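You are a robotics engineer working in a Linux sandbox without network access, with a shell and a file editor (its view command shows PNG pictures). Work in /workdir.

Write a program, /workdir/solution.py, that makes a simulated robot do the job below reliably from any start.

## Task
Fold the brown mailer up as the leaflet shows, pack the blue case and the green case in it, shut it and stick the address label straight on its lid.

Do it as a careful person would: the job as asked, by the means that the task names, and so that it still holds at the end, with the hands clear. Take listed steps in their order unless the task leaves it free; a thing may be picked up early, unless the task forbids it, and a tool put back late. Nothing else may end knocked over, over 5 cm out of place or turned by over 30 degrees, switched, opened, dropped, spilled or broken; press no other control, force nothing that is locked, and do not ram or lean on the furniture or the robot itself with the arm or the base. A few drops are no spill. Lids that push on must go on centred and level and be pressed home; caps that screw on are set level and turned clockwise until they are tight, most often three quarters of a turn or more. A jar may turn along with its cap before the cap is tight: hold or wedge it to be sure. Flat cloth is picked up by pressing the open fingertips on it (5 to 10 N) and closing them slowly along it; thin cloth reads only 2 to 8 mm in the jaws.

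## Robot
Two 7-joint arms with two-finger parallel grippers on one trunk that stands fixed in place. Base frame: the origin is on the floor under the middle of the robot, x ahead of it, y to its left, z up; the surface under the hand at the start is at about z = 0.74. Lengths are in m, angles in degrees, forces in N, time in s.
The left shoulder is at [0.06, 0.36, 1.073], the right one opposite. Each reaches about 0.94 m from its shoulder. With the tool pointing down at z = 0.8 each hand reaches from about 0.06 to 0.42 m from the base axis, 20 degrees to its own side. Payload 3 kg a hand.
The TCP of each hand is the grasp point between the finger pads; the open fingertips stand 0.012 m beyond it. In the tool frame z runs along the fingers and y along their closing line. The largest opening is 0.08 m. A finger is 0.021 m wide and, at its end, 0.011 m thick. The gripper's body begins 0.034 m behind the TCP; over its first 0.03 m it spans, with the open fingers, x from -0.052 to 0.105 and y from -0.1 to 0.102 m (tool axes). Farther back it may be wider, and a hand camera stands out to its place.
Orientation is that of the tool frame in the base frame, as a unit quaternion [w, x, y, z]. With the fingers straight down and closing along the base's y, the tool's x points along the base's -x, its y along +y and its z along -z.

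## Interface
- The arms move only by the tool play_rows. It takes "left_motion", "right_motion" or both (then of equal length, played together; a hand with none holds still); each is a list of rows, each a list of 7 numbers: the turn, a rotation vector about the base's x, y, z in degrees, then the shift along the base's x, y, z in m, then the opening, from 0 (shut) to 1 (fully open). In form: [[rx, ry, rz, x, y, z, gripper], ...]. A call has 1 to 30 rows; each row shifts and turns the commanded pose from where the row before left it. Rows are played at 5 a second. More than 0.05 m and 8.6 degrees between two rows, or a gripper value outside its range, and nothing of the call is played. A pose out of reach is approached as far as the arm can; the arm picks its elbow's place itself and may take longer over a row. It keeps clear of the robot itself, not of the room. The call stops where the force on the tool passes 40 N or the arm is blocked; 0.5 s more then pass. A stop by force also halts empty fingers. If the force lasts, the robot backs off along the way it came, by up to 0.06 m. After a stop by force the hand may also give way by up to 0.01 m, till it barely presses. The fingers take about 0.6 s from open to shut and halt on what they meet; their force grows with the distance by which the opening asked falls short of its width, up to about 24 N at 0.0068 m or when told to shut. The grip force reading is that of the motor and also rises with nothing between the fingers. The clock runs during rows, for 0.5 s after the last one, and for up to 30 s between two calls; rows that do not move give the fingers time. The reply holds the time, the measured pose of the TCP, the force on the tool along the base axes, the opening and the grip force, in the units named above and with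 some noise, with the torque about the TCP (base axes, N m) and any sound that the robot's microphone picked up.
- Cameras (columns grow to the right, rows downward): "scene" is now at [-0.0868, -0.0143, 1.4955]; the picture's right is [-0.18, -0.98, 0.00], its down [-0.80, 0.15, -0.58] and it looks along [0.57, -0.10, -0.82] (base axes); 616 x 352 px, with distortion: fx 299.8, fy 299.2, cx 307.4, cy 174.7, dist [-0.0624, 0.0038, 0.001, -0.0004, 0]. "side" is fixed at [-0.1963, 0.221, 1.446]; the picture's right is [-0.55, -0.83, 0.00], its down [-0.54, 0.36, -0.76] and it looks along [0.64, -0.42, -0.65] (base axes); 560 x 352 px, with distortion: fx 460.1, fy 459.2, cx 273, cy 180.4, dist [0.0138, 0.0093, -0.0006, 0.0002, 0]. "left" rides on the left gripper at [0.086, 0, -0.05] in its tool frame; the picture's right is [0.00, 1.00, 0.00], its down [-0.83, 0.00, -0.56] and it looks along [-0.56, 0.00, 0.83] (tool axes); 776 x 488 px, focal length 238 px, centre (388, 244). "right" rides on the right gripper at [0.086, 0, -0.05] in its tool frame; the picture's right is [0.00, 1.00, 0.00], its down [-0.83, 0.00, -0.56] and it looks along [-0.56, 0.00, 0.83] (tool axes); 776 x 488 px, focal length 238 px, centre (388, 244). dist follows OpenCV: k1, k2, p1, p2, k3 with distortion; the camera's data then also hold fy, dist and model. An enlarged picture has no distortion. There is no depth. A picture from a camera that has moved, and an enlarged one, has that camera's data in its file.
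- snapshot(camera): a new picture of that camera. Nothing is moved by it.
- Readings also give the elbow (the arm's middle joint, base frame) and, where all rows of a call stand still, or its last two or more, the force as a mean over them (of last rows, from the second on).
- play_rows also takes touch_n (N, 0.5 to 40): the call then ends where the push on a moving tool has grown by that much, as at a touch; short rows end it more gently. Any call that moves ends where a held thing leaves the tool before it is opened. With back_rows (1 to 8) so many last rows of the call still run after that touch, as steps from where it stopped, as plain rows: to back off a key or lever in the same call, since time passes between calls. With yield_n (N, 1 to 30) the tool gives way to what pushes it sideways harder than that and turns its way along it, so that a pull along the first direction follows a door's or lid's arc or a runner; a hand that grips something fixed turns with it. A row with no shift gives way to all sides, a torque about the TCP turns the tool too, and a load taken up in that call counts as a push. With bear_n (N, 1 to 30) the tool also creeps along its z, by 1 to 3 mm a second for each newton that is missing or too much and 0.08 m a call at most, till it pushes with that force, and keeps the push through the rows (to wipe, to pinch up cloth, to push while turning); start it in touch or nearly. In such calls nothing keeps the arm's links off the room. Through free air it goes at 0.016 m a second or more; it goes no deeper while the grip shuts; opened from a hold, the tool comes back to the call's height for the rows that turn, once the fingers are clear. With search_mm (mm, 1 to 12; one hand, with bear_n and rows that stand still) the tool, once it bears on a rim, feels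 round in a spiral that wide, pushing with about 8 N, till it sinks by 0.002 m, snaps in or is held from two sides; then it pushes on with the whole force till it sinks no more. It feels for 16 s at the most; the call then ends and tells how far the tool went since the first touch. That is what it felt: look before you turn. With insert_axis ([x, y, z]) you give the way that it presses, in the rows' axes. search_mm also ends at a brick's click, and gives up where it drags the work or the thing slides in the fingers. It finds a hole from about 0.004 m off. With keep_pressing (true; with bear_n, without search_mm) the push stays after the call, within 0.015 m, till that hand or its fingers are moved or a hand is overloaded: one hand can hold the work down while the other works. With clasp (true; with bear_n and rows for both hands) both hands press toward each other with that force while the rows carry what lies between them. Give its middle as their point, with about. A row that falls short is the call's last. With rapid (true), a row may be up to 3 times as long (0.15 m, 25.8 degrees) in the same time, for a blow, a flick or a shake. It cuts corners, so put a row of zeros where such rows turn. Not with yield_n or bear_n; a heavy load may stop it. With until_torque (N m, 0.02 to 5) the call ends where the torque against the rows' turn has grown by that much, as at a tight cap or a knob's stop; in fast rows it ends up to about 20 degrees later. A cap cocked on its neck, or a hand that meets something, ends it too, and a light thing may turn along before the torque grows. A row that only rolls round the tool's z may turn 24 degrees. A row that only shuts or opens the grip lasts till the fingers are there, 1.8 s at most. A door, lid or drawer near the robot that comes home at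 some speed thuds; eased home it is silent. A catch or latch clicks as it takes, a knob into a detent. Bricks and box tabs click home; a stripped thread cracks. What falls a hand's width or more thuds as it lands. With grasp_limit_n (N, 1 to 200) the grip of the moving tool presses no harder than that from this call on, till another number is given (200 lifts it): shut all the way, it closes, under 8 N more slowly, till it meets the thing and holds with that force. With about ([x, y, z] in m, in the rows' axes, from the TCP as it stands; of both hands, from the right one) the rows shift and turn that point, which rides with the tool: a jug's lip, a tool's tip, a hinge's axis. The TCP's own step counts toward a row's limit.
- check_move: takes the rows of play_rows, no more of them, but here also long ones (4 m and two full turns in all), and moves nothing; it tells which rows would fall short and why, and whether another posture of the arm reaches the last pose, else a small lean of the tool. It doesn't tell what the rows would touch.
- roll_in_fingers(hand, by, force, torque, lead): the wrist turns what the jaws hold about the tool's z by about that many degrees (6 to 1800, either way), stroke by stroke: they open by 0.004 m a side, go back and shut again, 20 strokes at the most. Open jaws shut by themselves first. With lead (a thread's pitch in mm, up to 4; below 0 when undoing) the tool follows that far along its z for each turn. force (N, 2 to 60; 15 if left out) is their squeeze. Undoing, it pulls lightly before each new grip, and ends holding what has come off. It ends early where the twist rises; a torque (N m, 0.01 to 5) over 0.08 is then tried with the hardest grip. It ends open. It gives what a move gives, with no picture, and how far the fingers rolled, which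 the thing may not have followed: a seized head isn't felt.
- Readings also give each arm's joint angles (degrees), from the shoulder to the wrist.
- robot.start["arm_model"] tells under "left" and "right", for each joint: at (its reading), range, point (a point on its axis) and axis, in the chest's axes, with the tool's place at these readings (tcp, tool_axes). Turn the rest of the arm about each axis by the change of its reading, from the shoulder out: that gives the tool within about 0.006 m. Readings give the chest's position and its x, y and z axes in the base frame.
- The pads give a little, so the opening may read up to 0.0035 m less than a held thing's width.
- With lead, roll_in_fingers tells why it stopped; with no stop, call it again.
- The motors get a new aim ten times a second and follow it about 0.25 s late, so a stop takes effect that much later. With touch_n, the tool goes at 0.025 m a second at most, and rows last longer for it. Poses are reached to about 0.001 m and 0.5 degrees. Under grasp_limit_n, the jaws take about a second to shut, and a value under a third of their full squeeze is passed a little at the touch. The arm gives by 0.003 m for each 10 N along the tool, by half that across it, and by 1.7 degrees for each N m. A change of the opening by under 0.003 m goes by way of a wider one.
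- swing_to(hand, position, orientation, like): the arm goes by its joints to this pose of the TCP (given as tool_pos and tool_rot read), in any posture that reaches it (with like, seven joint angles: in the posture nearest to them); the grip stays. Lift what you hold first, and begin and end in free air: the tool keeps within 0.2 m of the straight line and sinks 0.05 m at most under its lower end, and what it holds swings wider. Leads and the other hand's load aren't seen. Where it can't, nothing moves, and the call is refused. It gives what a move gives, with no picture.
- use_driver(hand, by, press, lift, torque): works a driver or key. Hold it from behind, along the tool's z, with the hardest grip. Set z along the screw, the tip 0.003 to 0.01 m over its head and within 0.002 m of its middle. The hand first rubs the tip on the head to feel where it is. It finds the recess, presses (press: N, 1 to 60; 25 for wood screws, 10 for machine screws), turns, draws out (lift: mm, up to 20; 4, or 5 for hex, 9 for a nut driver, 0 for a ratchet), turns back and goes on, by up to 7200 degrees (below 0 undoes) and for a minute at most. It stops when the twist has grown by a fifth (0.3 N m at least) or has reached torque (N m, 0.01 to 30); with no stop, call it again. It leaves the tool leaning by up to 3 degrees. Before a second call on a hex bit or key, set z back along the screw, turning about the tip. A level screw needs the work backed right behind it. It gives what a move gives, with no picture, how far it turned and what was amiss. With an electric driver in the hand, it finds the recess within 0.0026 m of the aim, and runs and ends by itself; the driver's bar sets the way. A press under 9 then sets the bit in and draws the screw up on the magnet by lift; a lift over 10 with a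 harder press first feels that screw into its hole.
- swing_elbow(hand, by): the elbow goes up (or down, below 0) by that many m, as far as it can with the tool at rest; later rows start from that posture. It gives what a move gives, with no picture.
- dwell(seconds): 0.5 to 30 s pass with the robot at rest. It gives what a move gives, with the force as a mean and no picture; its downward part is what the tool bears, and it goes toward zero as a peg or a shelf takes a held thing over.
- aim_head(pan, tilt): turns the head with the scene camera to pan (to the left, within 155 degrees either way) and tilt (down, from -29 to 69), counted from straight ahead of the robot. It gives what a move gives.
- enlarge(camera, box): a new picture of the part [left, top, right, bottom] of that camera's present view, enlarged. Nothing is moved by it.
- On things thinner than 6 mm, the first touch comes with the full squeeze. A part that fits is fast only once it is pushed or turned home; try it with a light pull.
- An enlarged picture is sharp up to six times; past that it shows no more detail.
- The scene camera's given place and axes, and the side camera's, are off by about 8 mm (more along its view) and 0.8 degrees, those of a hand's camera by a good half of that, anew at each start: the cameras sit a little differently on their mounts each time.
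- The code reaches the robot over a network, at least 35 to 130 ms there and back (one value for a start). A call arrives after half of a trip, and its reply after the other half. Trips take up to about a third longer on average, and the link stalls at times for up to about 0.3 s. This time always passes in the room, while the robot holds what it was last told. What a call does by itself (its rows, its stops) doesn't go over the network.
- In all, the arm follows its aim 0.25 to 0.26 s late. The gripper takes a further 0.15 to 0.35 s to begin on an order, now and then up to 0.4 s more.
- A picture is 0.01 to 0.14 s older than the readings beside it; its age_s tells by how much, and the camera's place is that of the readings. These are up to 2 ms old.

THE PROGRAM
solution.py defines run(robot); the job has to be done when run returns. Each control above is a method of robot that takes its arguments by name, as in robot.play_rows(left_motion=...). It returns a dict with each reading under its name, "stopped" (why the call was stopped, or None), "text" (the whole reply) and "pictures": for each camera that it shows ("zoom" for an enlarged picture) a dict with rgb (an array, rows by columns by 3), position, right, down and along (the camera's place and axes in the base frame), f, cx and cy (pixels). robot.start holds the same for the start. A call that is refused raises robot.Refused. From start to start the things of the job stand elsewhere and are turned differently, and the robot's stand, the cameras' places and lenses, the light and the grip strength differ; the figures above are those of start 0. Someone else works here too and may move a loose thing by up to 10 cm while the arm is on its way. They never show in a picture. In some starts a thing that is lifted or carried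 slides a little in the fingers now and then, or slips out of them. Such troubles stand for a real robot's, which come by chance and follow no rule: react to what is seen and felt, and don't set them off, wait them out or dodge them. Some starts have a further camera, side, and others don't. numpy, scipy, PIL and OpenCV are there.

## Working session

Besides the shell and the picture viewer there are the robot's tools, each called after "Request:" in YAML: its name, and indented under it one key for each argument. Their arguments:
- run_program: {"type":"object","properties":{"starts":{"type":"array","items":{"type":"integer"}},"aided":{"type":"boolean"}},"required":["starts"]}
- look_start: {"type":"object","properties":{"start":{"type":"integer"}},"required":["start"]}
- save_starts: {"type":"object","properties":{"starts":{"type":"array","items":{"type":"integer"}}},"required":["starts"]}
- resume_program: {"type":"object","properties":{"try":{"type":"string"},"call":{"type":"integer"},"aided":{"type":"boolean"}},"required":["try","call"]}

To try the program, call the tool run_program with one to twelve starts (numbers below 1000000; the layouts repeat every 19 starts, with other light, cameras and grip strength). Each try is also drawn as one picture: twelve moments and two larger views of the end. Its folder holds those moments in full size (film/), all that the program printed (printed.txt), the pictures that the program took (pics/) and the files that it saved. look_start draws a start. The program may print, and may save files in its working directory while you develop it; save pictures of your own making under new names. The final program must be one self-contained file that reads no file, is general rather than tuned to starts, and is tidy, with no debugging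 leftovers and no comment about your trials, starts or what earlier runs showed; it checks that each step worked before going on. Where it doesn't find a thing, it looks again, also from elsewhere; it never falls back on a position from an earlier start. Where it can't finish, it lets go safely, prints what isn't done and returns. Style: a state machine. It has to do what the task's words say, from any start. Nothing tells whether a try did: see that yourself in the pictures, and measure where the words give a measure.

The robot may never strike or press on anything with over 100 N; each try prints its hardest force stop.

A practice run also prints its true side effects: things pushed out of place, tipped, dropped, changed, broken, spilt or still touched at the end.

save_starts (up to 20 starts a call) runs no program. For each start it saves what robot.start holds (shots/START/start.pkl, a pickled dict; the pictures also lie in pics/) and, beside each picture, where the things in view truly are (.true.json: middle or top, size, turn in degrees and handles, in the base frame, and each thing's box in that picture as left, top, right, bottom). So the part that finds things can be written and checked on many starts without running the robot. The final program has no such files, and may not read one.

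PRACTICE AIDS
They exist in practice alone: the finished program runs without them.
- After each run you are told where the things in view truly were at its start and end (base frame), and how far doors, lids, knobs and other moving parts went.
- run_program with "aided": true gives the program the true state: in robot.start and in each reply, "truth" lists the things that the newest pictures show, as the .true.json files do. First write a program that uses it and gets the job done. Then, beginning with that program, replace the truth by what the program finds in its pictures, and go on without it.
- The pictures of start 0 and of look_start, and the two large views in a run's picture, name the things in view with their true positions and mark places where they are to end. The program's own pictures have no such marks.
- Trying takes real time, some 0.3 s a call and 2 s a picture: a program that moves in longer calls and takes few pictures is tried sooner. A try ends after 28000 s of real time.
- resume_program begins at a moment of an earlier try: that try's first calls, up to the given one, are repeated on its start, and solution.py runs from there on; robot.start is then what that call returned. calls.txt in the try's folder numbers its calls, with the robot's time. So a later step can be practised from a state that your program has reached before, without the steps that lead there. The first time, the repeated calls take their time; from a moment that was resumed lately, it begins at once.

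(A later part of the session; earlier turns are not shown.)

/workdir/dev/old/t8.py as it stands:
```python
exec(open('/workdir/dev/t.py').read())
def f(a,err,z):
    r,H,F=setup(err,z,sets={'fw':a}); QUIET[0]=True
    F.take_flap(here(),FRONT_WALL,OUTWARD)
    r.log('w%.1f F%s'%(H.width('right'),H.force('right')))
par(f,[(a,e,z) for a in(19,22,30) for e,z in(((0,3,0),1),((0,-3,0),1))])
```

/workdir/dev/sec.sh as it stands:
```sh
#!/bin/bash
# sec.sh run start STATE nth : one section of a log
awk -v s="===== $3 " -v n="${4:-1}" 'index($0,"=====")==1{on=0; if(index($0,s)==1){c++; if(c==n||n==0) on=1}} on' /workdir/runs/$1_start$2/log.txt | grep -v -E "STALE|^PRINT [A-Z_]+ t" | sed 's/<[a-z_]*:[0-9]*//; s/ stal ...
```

```bash
cd /workdir/runs; for r in 062 063 064 065 066 067; do for d in ${r}_start*; do [ -f $d/log.txt ] && echo "$d R: $(grep -c '===== RIGHT_FLAP' $d/log.txt) L: $(grep -c '===== LEFT_FLAP' $d/log.txt) LW: $(grep -c '===== LEFT_WALL' $d/log.txt) T: $(grep -c '===== TUCK_FLAP' $d/log.txt)"; done; done | column -c 200
```

```text
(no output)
```

```bash
cd /workdir/dev; cat t8.py; cat mock.py | head -150
```

```text
from t import *
import mock,t
def go(side,N,gain=1,mu=.85):
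    mock.MU[0]=mu
    if side=='L':
        r,L,R=setup((0,0,0),sets=dict(fw=76,bw=76,lid=5,rfe=88,lfe=92,rbe=88,lbe=92,row=47,rwt=47,riw=58),now=dict(fw=88,bw=88,row=89.5,rwt=90,riw=90.5),gain=gain); W,H,part=L,R,'wall'
    else:
        r,L,R=setup((0,0,0),sets=dict(fw=86,bw=82,lid=5,rfe=92,rbe=92),gain=gain,dahl=0); W,H,part=R,L,'flap'
    with contextlib.redirect_stdout(io.StringIO()): H.hold(part); r.log('held')
    rows=[]; st=r.step; p=side.lower()
    def step(T,fn=None):
        st(T,fn); a=r.ang(); h=r.H[W.hand]; P=W.site.local(r.pose(W.hand)[0]); F=W.site.components(h['F'])
        if 15<P[2]<80 and P[0]<179 and (not rows or P[2]-rows[-1][1]>4): rows.append((P[0],P[2],F[0],F[2],a[p+'ow'],a[p+'wt'],a[p+'iw'],r.truth()[0]['tilt']))
    r.step=step
    W.raise_flap(SIDE_FLAP,N); print(np.array(rows)); r.log('end')
if __name__=='__main__': par(go,eval(sys.argv[1]))
"""Offline mock: blank with plastic creases + two floating compliant hands, robot-like API."""
import numpy as np, mujoco, cv2, ast
from scipy.spatial.transform import Rotation as Rot
A=np.array
def arc(cx,cy,r,a0,a1,n=4): return [(cx+r*np.cos(a),cy+r*np.sin(a)) for a in np.radians(np.linspace(a0,a1,n))]
def rect(x0,x1,y0,y1): return [(x0,y0),(x1,y0),(x1,y1),(x0,y1)]
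MU=[.85]
P={}  # name: parent, pivot, axis, polys, crease length
P['base']=(None,None,None,[rect(-74.5,74.5,-45.6,45.6)]+[[(s*x,y) for x,y in q] for s in(1,-1) for q in(rect(74.5,83.2,11,45.6),rect(74.5,83.2,-45.6,-11),rect(79.5,83.2,-11,11))],0)
P['fw']=('base',(0,-45.6),(-1,0),[rect(-80,-11,-103.5,-45.6),rect(11,80,-103.5,-45.6),rect(-11,11,-93,-45.6)],160)
P['bw']=('base',(0,45.6),(1,0),[rect(-80,80,45.6,103.6)],160)
P['lid']=('bw',(0,103.6),(1,0),[rect(-72,72,103.6,191.2)],144)
P['tuck']=('lid',(0,191.2),(1,0),[[(-67.5,191.2),(67.5,191.2)]+arc(47.5,222,20,0,90)+arc(-47.5,222,20,90,180)],135)
for s,n in((1,'r'),(-1,'l')):
    m=lambda q:[(s*x,y) for x,y in q]
    ear=[(80,49),(121,49),(121,86),(97,101.5),(80,101.5)]
    P[n+'fe']=('fw',(s*80,-75),(0,-s),[m([(x,-y) for x,y in ear])],52)
    P[n+'be']=('bw',(s*80,75),(0,-s),[m(ear)],52)
    P[n+'ow']=('base',(s*83.2,0),(0,-s),[m(rect(83.2,141.3,-46.5,46.5))],91)
    P[n+'wt']=(n+'ow',(s*141.3,0),(0,-s),[m(rect(141.3,148,-42.5,42.5))],85)
    P[n+'iw']=(n+'wt',(s*148,0),(0,-s),[m([(148,-42.3),(204.5,-39.5),(204.5,39.5),(148,42.3)]),m(rect(204.5,207.5,-9,9))],85)
    P[n+'w']=('lid',(s*72,145),(0,-s),[m([(72,106),(88,111),(103,121),(114,132),(121,143),(121,167),(72,184)])],78)
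FULL={'fw':'front wall','bw':'back wall','lid':'lid','tuck':'tuck flap'}
for n,w in(('r','right'),('l','left')): FULL.update({n+'fe':w+' front ear',n+'be':w+' back ear',n+'ow':w+' outer wall',n+'wt':w+' wall top',n+'iw':w+' inner wall',n+'w':w+' lid wing'})
SETX=[0,14,21,31,40,58,88,113,132,141,147,180,400]; SETY=[0,0,4,10,15.5,27,44.5,59,72,78,83,104,320]
MX=[0,6,12,21,40,88,147,400]; MY=[0,.042,.065,.095,.135,.185,.23,.26]
def vs(v): return ' '.join('%.6f'%x for x in np.ravel(v))
def build(c,yaw,edge,cases):
    meshes=[]
    def mesh(v): meshes.append('<mesh name="m%d" vertex="%s"/>'%(len(meshes),vs(A(v)/1000))); return 'm%d'%(len(meshes)-1)
    def panel(n):
        par,piv,ax,polys,L=P[n]
        s='<body name="%s" %s>'%(n,'pos="%f %f 0.7415" euler="0 0 %f"'%(c[0],c[1],yaw) if par is None else '')
        s+='<joint type="free" damping="0.00002"/>' if par is None else '<joint name="%s" pos="%s" axis="%s" armature="0.00001" damping="%f" range="-170 178"/>'%(n,vs(A([*piv,0])/1000),vs([*ax,0]),L*1e-5)
        for i,q in enumerate(polys): s+='<geom name="%s.%d" type="mesh" mesh="%s" density="150" friction="0.45" rgba=".8 .6 .38 1"/>'%(n,i,mesh([(x,y,z) for x,y in q for z in(-1.5,1.5)]))
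        if n=='base': s+='<site name="rslot" pos=".0765 0 0" size=".001"/><site name="lslot" pos="-.0765 0 0" size=".001"/>'
        if n[1:]=='iw': s+='<site name="%s" pos="%f 0 0" size=".001"/>'%(n,.206 if n[0]=='r' else -.206)
        return s+''.join(panel(k) for k in P if P[k][0]==n)+'</body>'
    def hand(h,y):
        g=lambda n,v,col,mu=MU[0]:'<body gravcomp="1"><geom name="%s.%s" type="mesh" mesh="%s" mass=".001" priority="1" friction="%f .004" condim="4" rgba="%s 1" contype="%d" conaffinity="%d"/></body>'%(h,n,mesh(v),mu,col,2 if h=='left' else 4,5 if h=='left' else 3)
        box=lambda x,y,z:[(a,b,c_) for a in x for b in y for c_ in z]
        s='<body name="%s" pos="0.45 %f 1.02" quat="0 0 1 0" gravcomp="1"><joint type="free"/><inertial pos="0 0 0" mass="3" diaginertia=".03 .03 .03"/>'%(h,y)
        s+=g('body',[(a*t,b*w,z) for t,w,z in((14,98,-34),(20,102,-40),(23,102,-60),(27,100,-85),(27,80,-110)) for a in(1,-1) for b in(1,-1)],'.9 .9 .9',.6)
        s+=g('block',box((-52,-20),(-13,13),(-46,-83)),'.6 .6 .9',.6)
        Rc=Rot.from_euler('y',-34,degrees=True).as_matrix()
        s+=g('cam',A(box((-12.5,12.5),(-12.5,12.5),(-12.5,12.5)))@Rc.T+[95,0,-67],'.9 .3 .3',.6)
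        s+=g('stick',[(x,b,z+d) for x,z in((30,-97),(85,-72)) for b in(-6,6) for d in(-5,5)],'.5 .3 .3',.6)
        s+=g('link7',[(x,y_,z) for x,y_ in arc(0,0,45,0,330,12) for z in(-110,-260)],'.8 .8 .8',.6)
        for k in(1,-1):
            s+='<body name="%s%d" gravcomp="1"><joint name="%s%d" type="slide" axis="0 %d 0" range="0 .04" damping="60" armature=".5"/><inertial pos="0 0 0" mass=".05" diaginertia="1e-5 1e-5 1e-5"/>'%(h,k,h,k,k)
            s+=g('fin%d'%k,[(a*t,k*y_,z) for t,ys,z in((8.75,(1.2,11),12),(10.5,(1.5,25),-23),(10.5,(1.5,26),-36)) for a in(1,-1) for y_ in ys],'.35 .35 .35')
            s+=g('pad%d'%k,box((-8.5,8.5),(0,8*k),(-6,11.2)),'.15 .15 .15')+'</body>'
        return s+'</body>'
    body=panel('base')+hand('left',.25)+hand('right',-.3)
    for i,(x,y,z,a) in enumerate(cases): body+='<body name="case%d" pos="%f %f %f" euler="0 0 %f"><freejoint/><geom name="case%d." type="box" size=".049 .026 .008" mass=".05" friction=".45" rgba="%s 1"/></body>'%(i,x,y,z,a,i,('.2 .3 .9','.2 .8 .4')[i])
    ex=''.join('<exclude body1="%s1" body2="%s-1"/>'%(h,h) for h in('left','right'))+'<exclude body1="row" body2="riw"/><exclude body1="low" body2="liw"/>'*0
    eq=''.join('<joint joint1="%s1" joint2="%s-1" solref=".004 1" solimp=".999 .9999 .001"/>'%(h,h) for h in('left','right'))
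    eq+=''.join('<connect site1="%siw" site2="%sslot" active="false" solref=".01 1"/>'%(n,n) for n in 'rl')
    return mujoco.MjModel.from_xml_string('''<mujoco><option timestep="0.002" integrator="implicitfast" cone="elliptic" impratio="100"/>
<default><geom solref=".005 1" solimp=".98 .995 .001"/></default><asset>%s</asset><worldbody>
<geom name="table." type="box" size=".4 .9 .02" pos="%f 0 .72" priority="1" friction=".3" rgba=".55 .62 .66 1"/>%s</worldbody><contact>%s</contact><equality>%s</equality></mujoco>'''%(''.join(meshes),edge+.4,body,ex,eq))
class Mock:
    class Refused(Exception): pass
    def __init__(s,c=(.5,0),yaw=-90,edge=.35,cases=(),law='plateau',seed=0,sets=None,gain=1,dahl=1.,now=None):
        s.m=m=build(c,yaw,edge,cases); s.d=d=mujoco.MjData(m); s.rng=np.random.default_rng(seed); s.law=law; s.nc=len(cases)
        s.J=[n for n in P if n!='base']; s.jid=A([m.joint(n).id for n in s.J]); s.qa=m.jnt_qposadr[s.jid]; s.L=A([P[n][4] for n in s.J])/160*gain
        s.peak=np.zeros(len(s.J))+14.; s.rest=np.zeros(len(s.J)); s.latch={'r':False,'l':False}
        for n,v in (sets or {}).items():
            i=s.J.index(n); s.rest[i]=v; s.peak[i]=max(14,np.interp(abs(v),SETY[1:],SETX[1:])); d.qpos[s.qa[i]]=np.radians(v)
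        for n,v in (now or {}).items(): d.qpos[s.qa[s.J.index(n)]]=np.radians(v)
        s.dahl=np.sign(s.rest)*dahl; s.th=np.degrees(d.qpos[s.qa])
        s.H={}
        for h in('left','right'):
            b=m.body(h); da=m.jnt_dofadr[b.jntadr[0]]; m.dof_damping[da:da+3]=170; m.dof_damping[da+3:da+6]=2
            f=[m.joint(h+k).id for k in('1','-1')]; d.qpos[m.jnt_qposadr[f]]=.04
            s.H[h]=dict(b=b.id,da=da,qa=m.jnt_qposadr[b.jntadr[0]],fq=m.jnt_qposadr[f],fd=m.jnt_dofadr[f],g=1.,lim=24.,keep=False,F=np.zeros(3),T=np.zeros(3),gf=0,off=np.zeros(3))
        for h,H in s.H.items(): H['p'],H['R']=s.pose(h); H['ap'],H['aR']=s.pose(h)
        s.frames=[]; s.film=0; s.touch={}; s.sounds=[]; s.hi=np.zeros(len(s.J)); s.view=dict(); s.maxF=0
        s.step(.3); s.start=s.reply(None); s.start['arm_model']=ast.literal_eval(open('/workdir/runs/002_start4/printed.txt').read().split('\n')[1]); s.start['pictures']={}
    def pose(s,h): b=s.H[h]['b']; return s.d.xpos[b].copy(),s.d.xmat[b].reshape(3,3).copy()
    def creases(s):
        th=np.degrees(s.d.qpos[s.qa]); s.hi=np.maximum(s.hi,th)
        s.peak=np.maximum(s.peak,abs(th)); e=s.peak-np.interp(s.peak,SETX,SETY)
        s.rest=np.clip(s.rest,th-e,th+e)
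        band=.5+.1*abs(s.rest); s.dahl=np.clip(s.dahl-(th-s.th)/2.5,-1,1); s.th=th
        k=np.interp(s.peak,MX,MY)/(e+2*band)
        s.m.jnt_stiffness[s.jid]=k*s.L*57.3; s.m.qpos_spring[s.qa]=np.radians(s.rest+band*(s.dahl-np.sign(s.rest)))
        for i,n in enumerate('rl'):
            if not s.latch[n] and th[s.J.index(n+'iw')]>50 and np.linalg.norm(s.d.site_xpos[s.m.site(n+'iw').id]-s.d.site_xpos[s.m.site(n+'slot').id])<.003: s.latch[n]=True; s.sounds.append('a click'); s.d.eq_active[2+i]=1
    def step(s,T,fn=None):
        m,d=s.m,s.d; n=max(1,int(round(T/.008))); e=np.zeros(3); q=np.zeros(4); q2=np.zeros(4)
        for i in range(n):
            if fn: fn((i+1)/n)
            for h,H in s.H.items():
                p,R=s.pose(h); H['ap']+=(H['p']-H['ap'])*.06; mujoco.mju_mat2Quat(q,(H['R']@H['aR'].T).ravel()); mujoco.mju_quat2Vel(e,q,1)
                mujoco.mju_axisAngle2Quat(q2,e/(np.linalg.norm(e)+1e-12),np.linalg.norm(e)*.06); M=np.zeros(9); mujoco.mju_quat2Mat(M,q2); H['aR']=M.reshape(3,3)@H['aR']
                mujoco.mju_mat2Quat(q,(H['aR']@R.T).ravel()); mujoco.mju_quat2Vel(e,q,1)
                F=2600*(H['ap']+H['off']-p); Tq=34*e; d.xfrc_applied[H['b']]=[*F,*Tq]; v=d.qvel[H['da']:H['da']+6]
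                H['F']=H['F']*.8+.2*(170*v[:3]-F); H['T']=H['T']*.8+.2*(2*R@v[3:]-Tq)
                w=d.qpos[H['fq']].sum(); H['gf']=np.clip((H['g']*.08-w)*3500,-H['lim'],24); d.qfrc_applied[H['fd']]=H['gf']; m.dof_damping[H['fd']]=300
            s.creases()
            mujoco.mj_step(m,d,4)
            if i%5==0:
                f=np.zeros(6)
                for j in range(d.ncon):
                    a,b=sorted([m.geom(int(g)).name for g in d.contact[j].geom],key=lambda x:not x.startswith(('left','right')))
                    if a.startswith(('left','right')):
                        mujoco.mj_contactForce(m,d,j,f); k=a[0].upper()+a.split('.')[1][:3]+'-'+(b if b.startswith(('left','right')) else b.split('.')[0]); s.touch[k]=max(s.touch.get(k,0),f[0])
            if s.film and d.time>=s.nextf: s.nextf+=s.film; s.shot()
    def ang(s): return dict(zip(s.J,np.degrees(s.d.qpos[s.qa])))
    def truth(s):
        b=s.m.body('base').id; R=s.d.xmat[b].reshape(3,3)
        T=[dict(name='brown mailer',centre=s.d.xpos[b].tolist(),yaw=np.degrees(np.arctan2(R[1,0],R[0,0])),tilt=np.degrees(np.arccos(min(1,R[2,2]))),exact=True)]
        for i in range(s.nc):
            b=s.m.body('case%d'%i).id; R=s.d.xmat[b].reshape(3,3); T.append(dict(name='case',centre=s.d.xpos[b].tolist(),yaw=np.degrees(np.arctan2(R[1,0],R[0,0]))))
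        return T+[dict(name='brown mailer '+FULL[n],now=a) for n,a in s.ang().items()]
    def reply(s,stopped):
        r=dict(clock=round(s.d.time,1),stopped=stopped,text='\n'.join('sound: '+x for x in s.sounds),truth=s.truth(),pictures={}); s.sounds=[]
        r['chest position']=[0,0,1.0723]; r['chest axes']=np.eye(3).tolist()
        for h,H in s.H.items():
            p,R=s.pose(h); q=Rot.from_matrix(R).as_quat()
            r.update({h+'_tool_pos':p-H['off'],h+'_tool_rot':[q[3],*q[:3]],h+'_force':H['F'].copy(),h+'_ft_torque':H['T'].copy(),h+'_gripper_width':s.d.qpos[H['fq']].sum(),h+'_gripper_force':abs(H['gf']),h+'_joint angles':H.get('q',[-30,0,0,120,0,50,0])})
        return r
    def reset(s,h): H=s.H[h]; H['p'],H['R']=s.pose(h); H['p']=H['p']-H['off']; H['keep']=False
    def play_rows(s,left_motion=None,right_motion=None,touch_n=None,bear_n=None,keep_pressing=False,grasp_limit_n=None,rapid=False,insert_axis=None):
        rows={h:A(v,float) for h,v in(('left',left_motion),('right',right_motion)) if v is not None}; N=len(next(iter(rows.values()))); assert N<=30; stop=None
        for h,v in rows.items():
            assert (np.linalg.norm(v[:,:3],axis=1)<=8.6).all() and (np.linalg.norm(v[:,3:6],axis=1)<=.05).all() and (v[:,6]>=0).all() and (v[:,6]<=1).all()
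            if s.H[h]['keep']: s.reset(h)
            if grasp_limit_n: s.H[h]['lim']=min(24,grasp_limit_n)
        F0={h:s.H[h]['F'].copy() for h in rows}
        for i in range(N):
            T=max(.2,max(np.linalg.norm(v[i,3:6]) for v in rows.values())/.025) if touch_n else .2
            for h,v in rows.items():
                if not v[i,:6].any() and abs(v[i,6]-s.H[h]['g'])>.04: T=max(T,.9)
            n=int(round(T/.04))
            for k in range(n):
                for h,v in rows.items():
                    H=s.H[h]; H['p']=H['p']+v[i,3:6]/n; H['R']=Rot.from_rotvec(v[i,:3]/n,degrees=True).as_matrix()@H['R']; H['g']=v[i,6]
                    if bear_n: z=H['R'][:,2] if insert_axis is None else A(insert_axis); H['p']=H['p']+z*(.016 if -H['F']@z<.4 and not v[i,:6].any() else np.clip((bear_n+H['F']@z)*.001,-.02,.02))*.04
                    if touch_n and np.linalg.norm(H['F']-F0[h])>touch_n: stop='touch'
                for H in s.H.values():
                    s.maxF=max(s.maxF,np.linalg.norm(H['F']))
                    if np.linalg.norm(H['F'])>40: stop='force'
                if stop: break
                s.step(.04)
            if stop: break
        if stop:
            for h in s.H:
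```

```bash
cd /workdir/runs; for r in 062 063 064 065 066 067; do echo -n "$r: "; for d in ${r}_start*; do [ -f $d/log.txt ] && echo -n "${d#*start}:R$(grep -c '===== RIGHT_FLAP' $d/log.txt)L$(grep -c '===== LEFT_FLAP' $d/log.txt)W$(grep -c '===== LEFT_WALL' $d/log.txt)T$(grep -c '===== TUCK_FLAP' $d/log.txt) "; done; echo; done
```

```text
062: 8:R0L0W0T0 
063: 16:R2L2W1T1 4:R0L0W0T0 6:R0L0W0T4 8:R2L0W0T1 
064: 11:R1L0W0T2 13:R1L1W1T1 16:R1L0W0T3 2:R1L0W0T2 4:R0L0W0T0 6:R1L0W0T1 8:R1L0W0T2 9:R0L0W0T0 
065: 0:R0L0W0T6 11:R1L6W0T2 14:R0L0W0T6 16:R1L2W1T2 2:R1L1W6T2 4:R0L0W0T0 5:R1L0W0T2 6:R1L1W1T1 8:R1L2W1T2 9:R1L1W1T2 
066: 0:R1L1W1T1 1:R1L1W1T1 10:R1L2W1T1 13:R1L6W0T1 15:R1L0W0T1 17:R1L0W0T1 18:R1L0W0T1 3:R1L0W0T1 4:R1L0W0T4 6:R1L0W0T1 7:R1L0W0T1 9:R1L0W0T1 
067: 11:R1L4W1T2 12:R1L2W1T2 13:R1L4W1T2 14:R1L6W0T2 16:R1L6W0T2 19:R1L6W0T2 2:R1L6W0T3 23:R1L3W1T4 25:R1L5W1T2 28:R1L6W0T2 5:R1L6W0T4 8:R1L4W1T2 
```

```bash
cd /workdir/dev; for k in 2 5 8 11 12 13 14 16 19 23 25 28; do echo "## $k"; ./sec.sh 067 $k LEFT_FLAP 0 170 | grep -E "=====|PEEK|raise_flap:1138|raise_flap:1141" | awk '/=====/{printf "\n"} /raise_flap/{printf "%s %s %s F%s %s %s; ", $5,$6,$7,$8,$9,$10} /PEEK/{for(i=3;i<=NF;i++) if($i ~ /^l(ow|wt|iw)=/) a[substr($i,1,3)]=substr($i,5); printf "(%s %s %s) ",a["low"],a["lwt"],a["liw"]}' | sed 's/p\[//g; s/FF/F/g; s/w[0-9.]*;//g' | cut -c1-170; echo; done
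```

```text
## 2

-173 0 43.9] F[-3 0 0]; (6.3 7.7 7.2) -161 1 60.5] F[0 0 0]; (0.6 -0.6 -0.7) -139 -0 66.1] F[-1 1 0]; (0.6 -0.6 -0.7) 
-164 -1 57.6] F[0 0 0]; (0.8 -0.8 -0.8) -144 -1 67.5] F[1 0 0]; (0.8 -0.8 -0.8) 
-165 1 57.1] F[0 0 0]; (0.3 -0.4 -0.3) -144 0 68.2] F[0 0 0]; (0.3 -0.4 -0.3) 
-173 0 44.5] F[-5 -1 1]; (4.7 9.0 8.7) -154 -1 55.6] F[ 1 -2; (0.4 -0.3 -0.3) -134 -0 61.0] F[-1 0 1]; (0.4 -0.3 -0.3) 
-162 0 57.6] F[0 0 0]; (0.8 -0.8 -0.9) -140 -1 66.0] F[0 0 0]; (0.8 -0.8 -0.9) 
-168 1 40.6] F[ 0 -1; (0.8 -0.7 -0.9) -151 -0 54.9] F[1 0 2]; (0.8 -0.7 -0.9) -132 0 61.7] F[0 0 0]; (0.8 -0.7 -0.9) 

## 5

-172 1 42.1] F[-4 0 0]; (5.4 7.9 7.5) -159 0 58.5] F[-1 0 0]; (0.6 -0.6 -0.7) -138 1 64.0] F[ 0 -1; (0.6 -0.6 -0.7) 
-163 0 56.5] F[0 0 0]; (0.5 -0.5 -0.5) -141 -0 69.0] F[ 0 -1; (0.5 -0.5 -0.5) 
-164 0 57.3] F[0 0 0]; (0.3 -0.4 -0.2) -143 -0 70.1] F[-1 -1 1]; (0.3 -0.4 -0.2) 
-172 -1 43.1] F[-4 1 0]; (4.0 9.2 8.9) -157 -1 57.4] F[1 0 0]; (0.9 -0.7 -0.6) -135 -2 61.8] F[-1 0 1]; (0.9 -0.7 -0.6) 
-163 2 57.0] F[ 1 -1; (0.9 -0.6 -0.8) -139 0 66.8] F[-1 0 0]; (0.9 -0.6 -0.8) 
-173 -2 44.6] F[-3 0 1]; (6.1 7.3 6.6) -161 -0 60.1] F[0 0 0]; (0.6 -0.3 -0.5) -141 1 66.7] F[ 0 -1; (0.6 -0.3 -0.5) 

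## 8

-171 0 43.9] F[-3 0 0]; (5.6 8.1 7.7) -156 -1 56.8] F[-1 -1 0]; (0.4 -0.4 -0.4) -135 1 63.1] F[-1 0 0]; (0.4 -0.4 -0.4) 
-163 -0 56.6] F[ 0 -1; (0.9 -0.7 -0.5) -141 0 68.2] F[-1 -1 -1]; (0.9 -0.7 -0.5) 
-165 0 57.0] F[-6 0 1]; (6.4 14.3 13.8) -144 1 70.8] F[1 0 1]; (-0.0 1.6 -0.5) 
-171 1 43.4] F[-4 0 0]; (3.4 11.8 9.3) -159 2 58.4] F[-4 -1 1]; (1.8 24.9 17.1) -143 2 70.6] F[-2 0 0]; (1.1 46.4 16.5) 

## 11

-172 -1 43.1] F[-3 1 1]; (5.2 8.4 8.0) -159 1 59.5] F[0 0 0]; (0.7 -0.8 -0.8) -139 -0 65.2] F[0 0 0]; (0.7 -0.7 -0.8) 
-162 -1 58.4] F[0 0 0]; (0.7 -0.5 -0.4) -140 0 67.8] F[0 0 0]; (0.7 -0.5 -0.4) 
-164 -2 56.7] F[0 0 0]; (0.8 -0.4 -0.3) -144 -3 68.2] F[1 0 0]; (0.8 -0.4 -0.3) 
-172 -1 43.4] F[-5 -1 1]; (4.3 10.0 9.6) -160 -1 60.7] F[-3 1 1]; (2.5 25.9 16.2) -143 -2 70.1] F[-2 -1 1]; (0.7 48.0 15.6) 

## 12

-173 0 42.8] F[-4 0 1]; (6.0 7.4 6.9) -159 -0 59.1] F[-1 0 0]; (0.8 -0.4 -0.3) -137 -0 64.9] F[0 0 0]; (0.8 -0.4 -0.3) 
-164 3 58.2] F[-5 0 2]; (5.7 16.6 14.7) -146 3 71.1] F[-2 0 0]; (3.3 42.0 15.4) 

## 13

-173 1 42.1] F[-3 -1 1]; (5.1 8.1 7.7) -155 -1 57.2] F[0 0 1]; (0.0 -0.1 0.0) -133 1 61.1] F[-1 0 0]; (0.0 -0.1 0.0) 
-162 2 57.2] F[-1 -1 0]; (0.6 -0.7 -0.6) -140 2 67.4] F[-1 -1 0]; (0.6 -0.7 -0.6) 
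-164 -1 57.0] F[ 1 0; (0.7 -0.4 -0.2) -143 0 68.5] F[0 0 0]; (0.7 -0.4 -0.2) 
-171 -1 43.2] F[-4 -2 1]; (4.5 9.2 8.8) -159 -0 58.9] F[-4 -1 1]; (2.4 25.7 15.7) -141 -2 70.2] F[-2 0 2]; (0.5 48.3 15.3) 

## 14

-174 -1 42.8] F[-4 0 1]; (5.0 8.3 7.9) -158 1 57.2] F[-1 0 -1]; (0.5 -0.2 -0.1) -137 0 64.5] F[0 0 1]; (0.5 -0.2 -0.1) 
-167 1 56.6] F[-4 1 1]; (0.1 1.2 0.0) -143 1 68.6] F[0 0 0]; (0.5 -0.0 -1.1) 
-166 0 58.3] F[-1 0 0]; (0.1 0.3 -0.6) -144 1 68.6] F[0 0 0]; (0.1 0.3 -0.6) 
-173 2 42.5] F[-4 0 1]; (3.2 10.7 9.4) -157 2 57.6] F[0 0 0]; (0.2 0.2 -0.8) -136 1 60.8] F[0 0 0]; (0.2 0.2 -0.8) 
-163 -1 55.4] F[0 0 0]; (0.7 0.2 -1.1) -141 -0 66.3] F[-1 -1 1]; (0.7 0.2 -1.1) 
-175 -0 42.8] F[-3 -1 0]; (5.5 8.4 6.5) -159 -1 57.0] F[ 0 1; (-0.0 0.7 -0.5) -141 1 64.9] F[0 0 0]; (-0.0 0.7 -0.5) 

## 16

-172 -0 42.3] F[-5 1 0]; (5.0 8.5 8.1) -155 -1 58.9] F[0 1 0]; (0.3 -0.1 0.0) -136 -1 62.6] F[-1 0 0]; (0.3 -0.1 0.0) 
-162 -1 57.5] F[ 0 -1; (0.6 -0.6 -0.7) -141 1 67.9] F[ 0 -1; (0.6 -0.6 -0.7) 
-163 0 57.8] F[0 0 0]; (0.8 -0.6 -0.5) -144 0 67.8] F[0 0 0]; (0.8 -0.6 -0.5) 
-171 -2 43.6] F[-4 -1 1]; (4.0 9.7 9.3) -155 -1 57.1] F[ 0 -1; (0.5 -0.5 -0.5) -134 -0 62.7] F[ 0 0; (0.5 -0.5 -0.5) 
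-162 -1 57.9] F[-1 0 0]; (0.7 -0.7 -0.8) -140 -0 67.0] F[0 1 1]; (0.7 -0.7 -0.8) 
-174 -1 45.0] F[-3 0 0]; (7.0 6.5 6.1) -160 0 58.2] F[ 0 -1; (0.6 -0.4 -0.4) -141 2 66.7] F[ 0 0; (0.6 -0.4 -0.4) 

## 19

-173 -2 43.7] F[-4 1 0]; (5.1 8.3 8.0) -156 -1 57.3] F[0 0 0]; (0.1 -0.2 -0.1) -135 0 63.1] F[ 0 -1; (0.1 -0.2 -0.1) 
-164 -0 56.7] F[0 0 0]; (0.6 -0.7 -0.7) -140 1 67.5] F[0 0 0]; (0.6 -0.7 -0.7) 
-165 3 55.8] F[ 1 -1; (0.6 -0.5 -0.4) -143 3 69.3] F[0 0 1]; (0.6 -0.5 -0.4) 
-171 -0 44.1] F[0 0 0]; (0.1 -0.2 -0.1) -152 -0 56.0] F[ 0 0; (0.1 -0.2 -0.1) -129 -1 60.6] F[0 0 1]; (0.1 -0.2 -0.1) 
-161 -1 57.5] F[ 1 0; (0.8 -0.7 -0.6) -141 -1 67.2] F[0 0 0]; (0.8 -0.7 -0.6) 
-173 1 43.2] F[-2 0 0]; (-0.0 0.1 0.2) -157 -0 56.9] F[0 0 0]; (-0.0 0.1 0.2) -138 -0 63.1] F[-1 0 -1]; (-0.0 0.1 0.2) 

## 23

-165 -0 43.0] F[ 0 -1; (0.0 -0.1 0.1) -178 -0 68.4] F[-1 0 0]; 
-162 -0 56.4] F[ 0 0; (0.9 -0.4 -0.2) -141 -0 67.3] F[-1 0 1]; (0.9 -0.4 -0.2) 
-166 -2 57.5] F[-3 0 1]; (7.1 14.5 14.0) -148 -2 71.7] F[-2 0 1]; (4.7 39.0 16.0) 

## 25

-173 2 43.1] F[-4 0 0]; (5.7 7.8 7.4) -158 1 58.3] F[0 1 1]; (0.7 -0.5 -0.5) -136 -0 63.8] F[1 0 0]; (0.7 -0.5 -0.5) 
-163 -1 55.4] F[ 1 -1; (0.9 -0.5 -0.8) -143 -2 66.6] F[0 0 0]; (0.9 -0.5 -0.8) 
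-157 -2 56.1] F[-1 -1 0]; (0.9 -0.5 -0.8) -136 -1 65.1] F[ 0 0; (0.9 -0.5 -0.8) 
-173 1 42.3] F[-4 -1 1]; (4.2 9.8 9.0) -159 -1 60.5] F[0 0 0]; (-0.0 2.3 0.2) -136 1 62.7] F[0 0 0]; (-0.0 2.3 0.2) -151 -2 87.1] F[0 1 0]; 
-164 2 57.5] F[-4 -1 2]; (4.2 19.4 16.4) -144 2 71.2] F[-2 1 1]; (3.1 43.6 17.0) 

## 28

-172 -1 43.4] F[-3 0 0]; (5.9 7.6 7.1) -162 -0 59.0] F[0 0 0]; (0.9 -0.4 -0.6) -140 -1 66.1] F[0 0 1]; (0.9 -0.4 -0.6) 
-165 -0 56.9] F[-1 0 0]; (0.8 -0.6 -0.8) -142 -0 69.1] F[0 0 1]; (0.8 -0.6 -0.8) 
-159 3 56.0] F[ 0 -1; (0.7 -0.5 -0.8) -138 3 66.4] F[ 0 -1; (0.7 -0.5 -0.8) 
-172 -0 43.7] F[-4 0 1]; (4.6 9.4 8.7) -157 -0 57.6] F[ 0 -1; (0.6 -0.5 -0.7) -136 0 61.8] F[ 0 -1; (0.6 -0.5 -0.7) 
-163 1 59.2] F[ 1 -1; (0.8 -0.6 -1.1) -141 0 66.8] F[ 0 -1; (0.8 -0.6 -1.1) 
-175 -1 42.5] F[-2 0 0]; (6.2 7.2 6.2) -158 -2 57.0] F[-1 -1 -1]; (-0.0 0.3 -0.0) -139 -1 65.0] F[1 0 1]; (-0.0 0.3 -0.0) 
```

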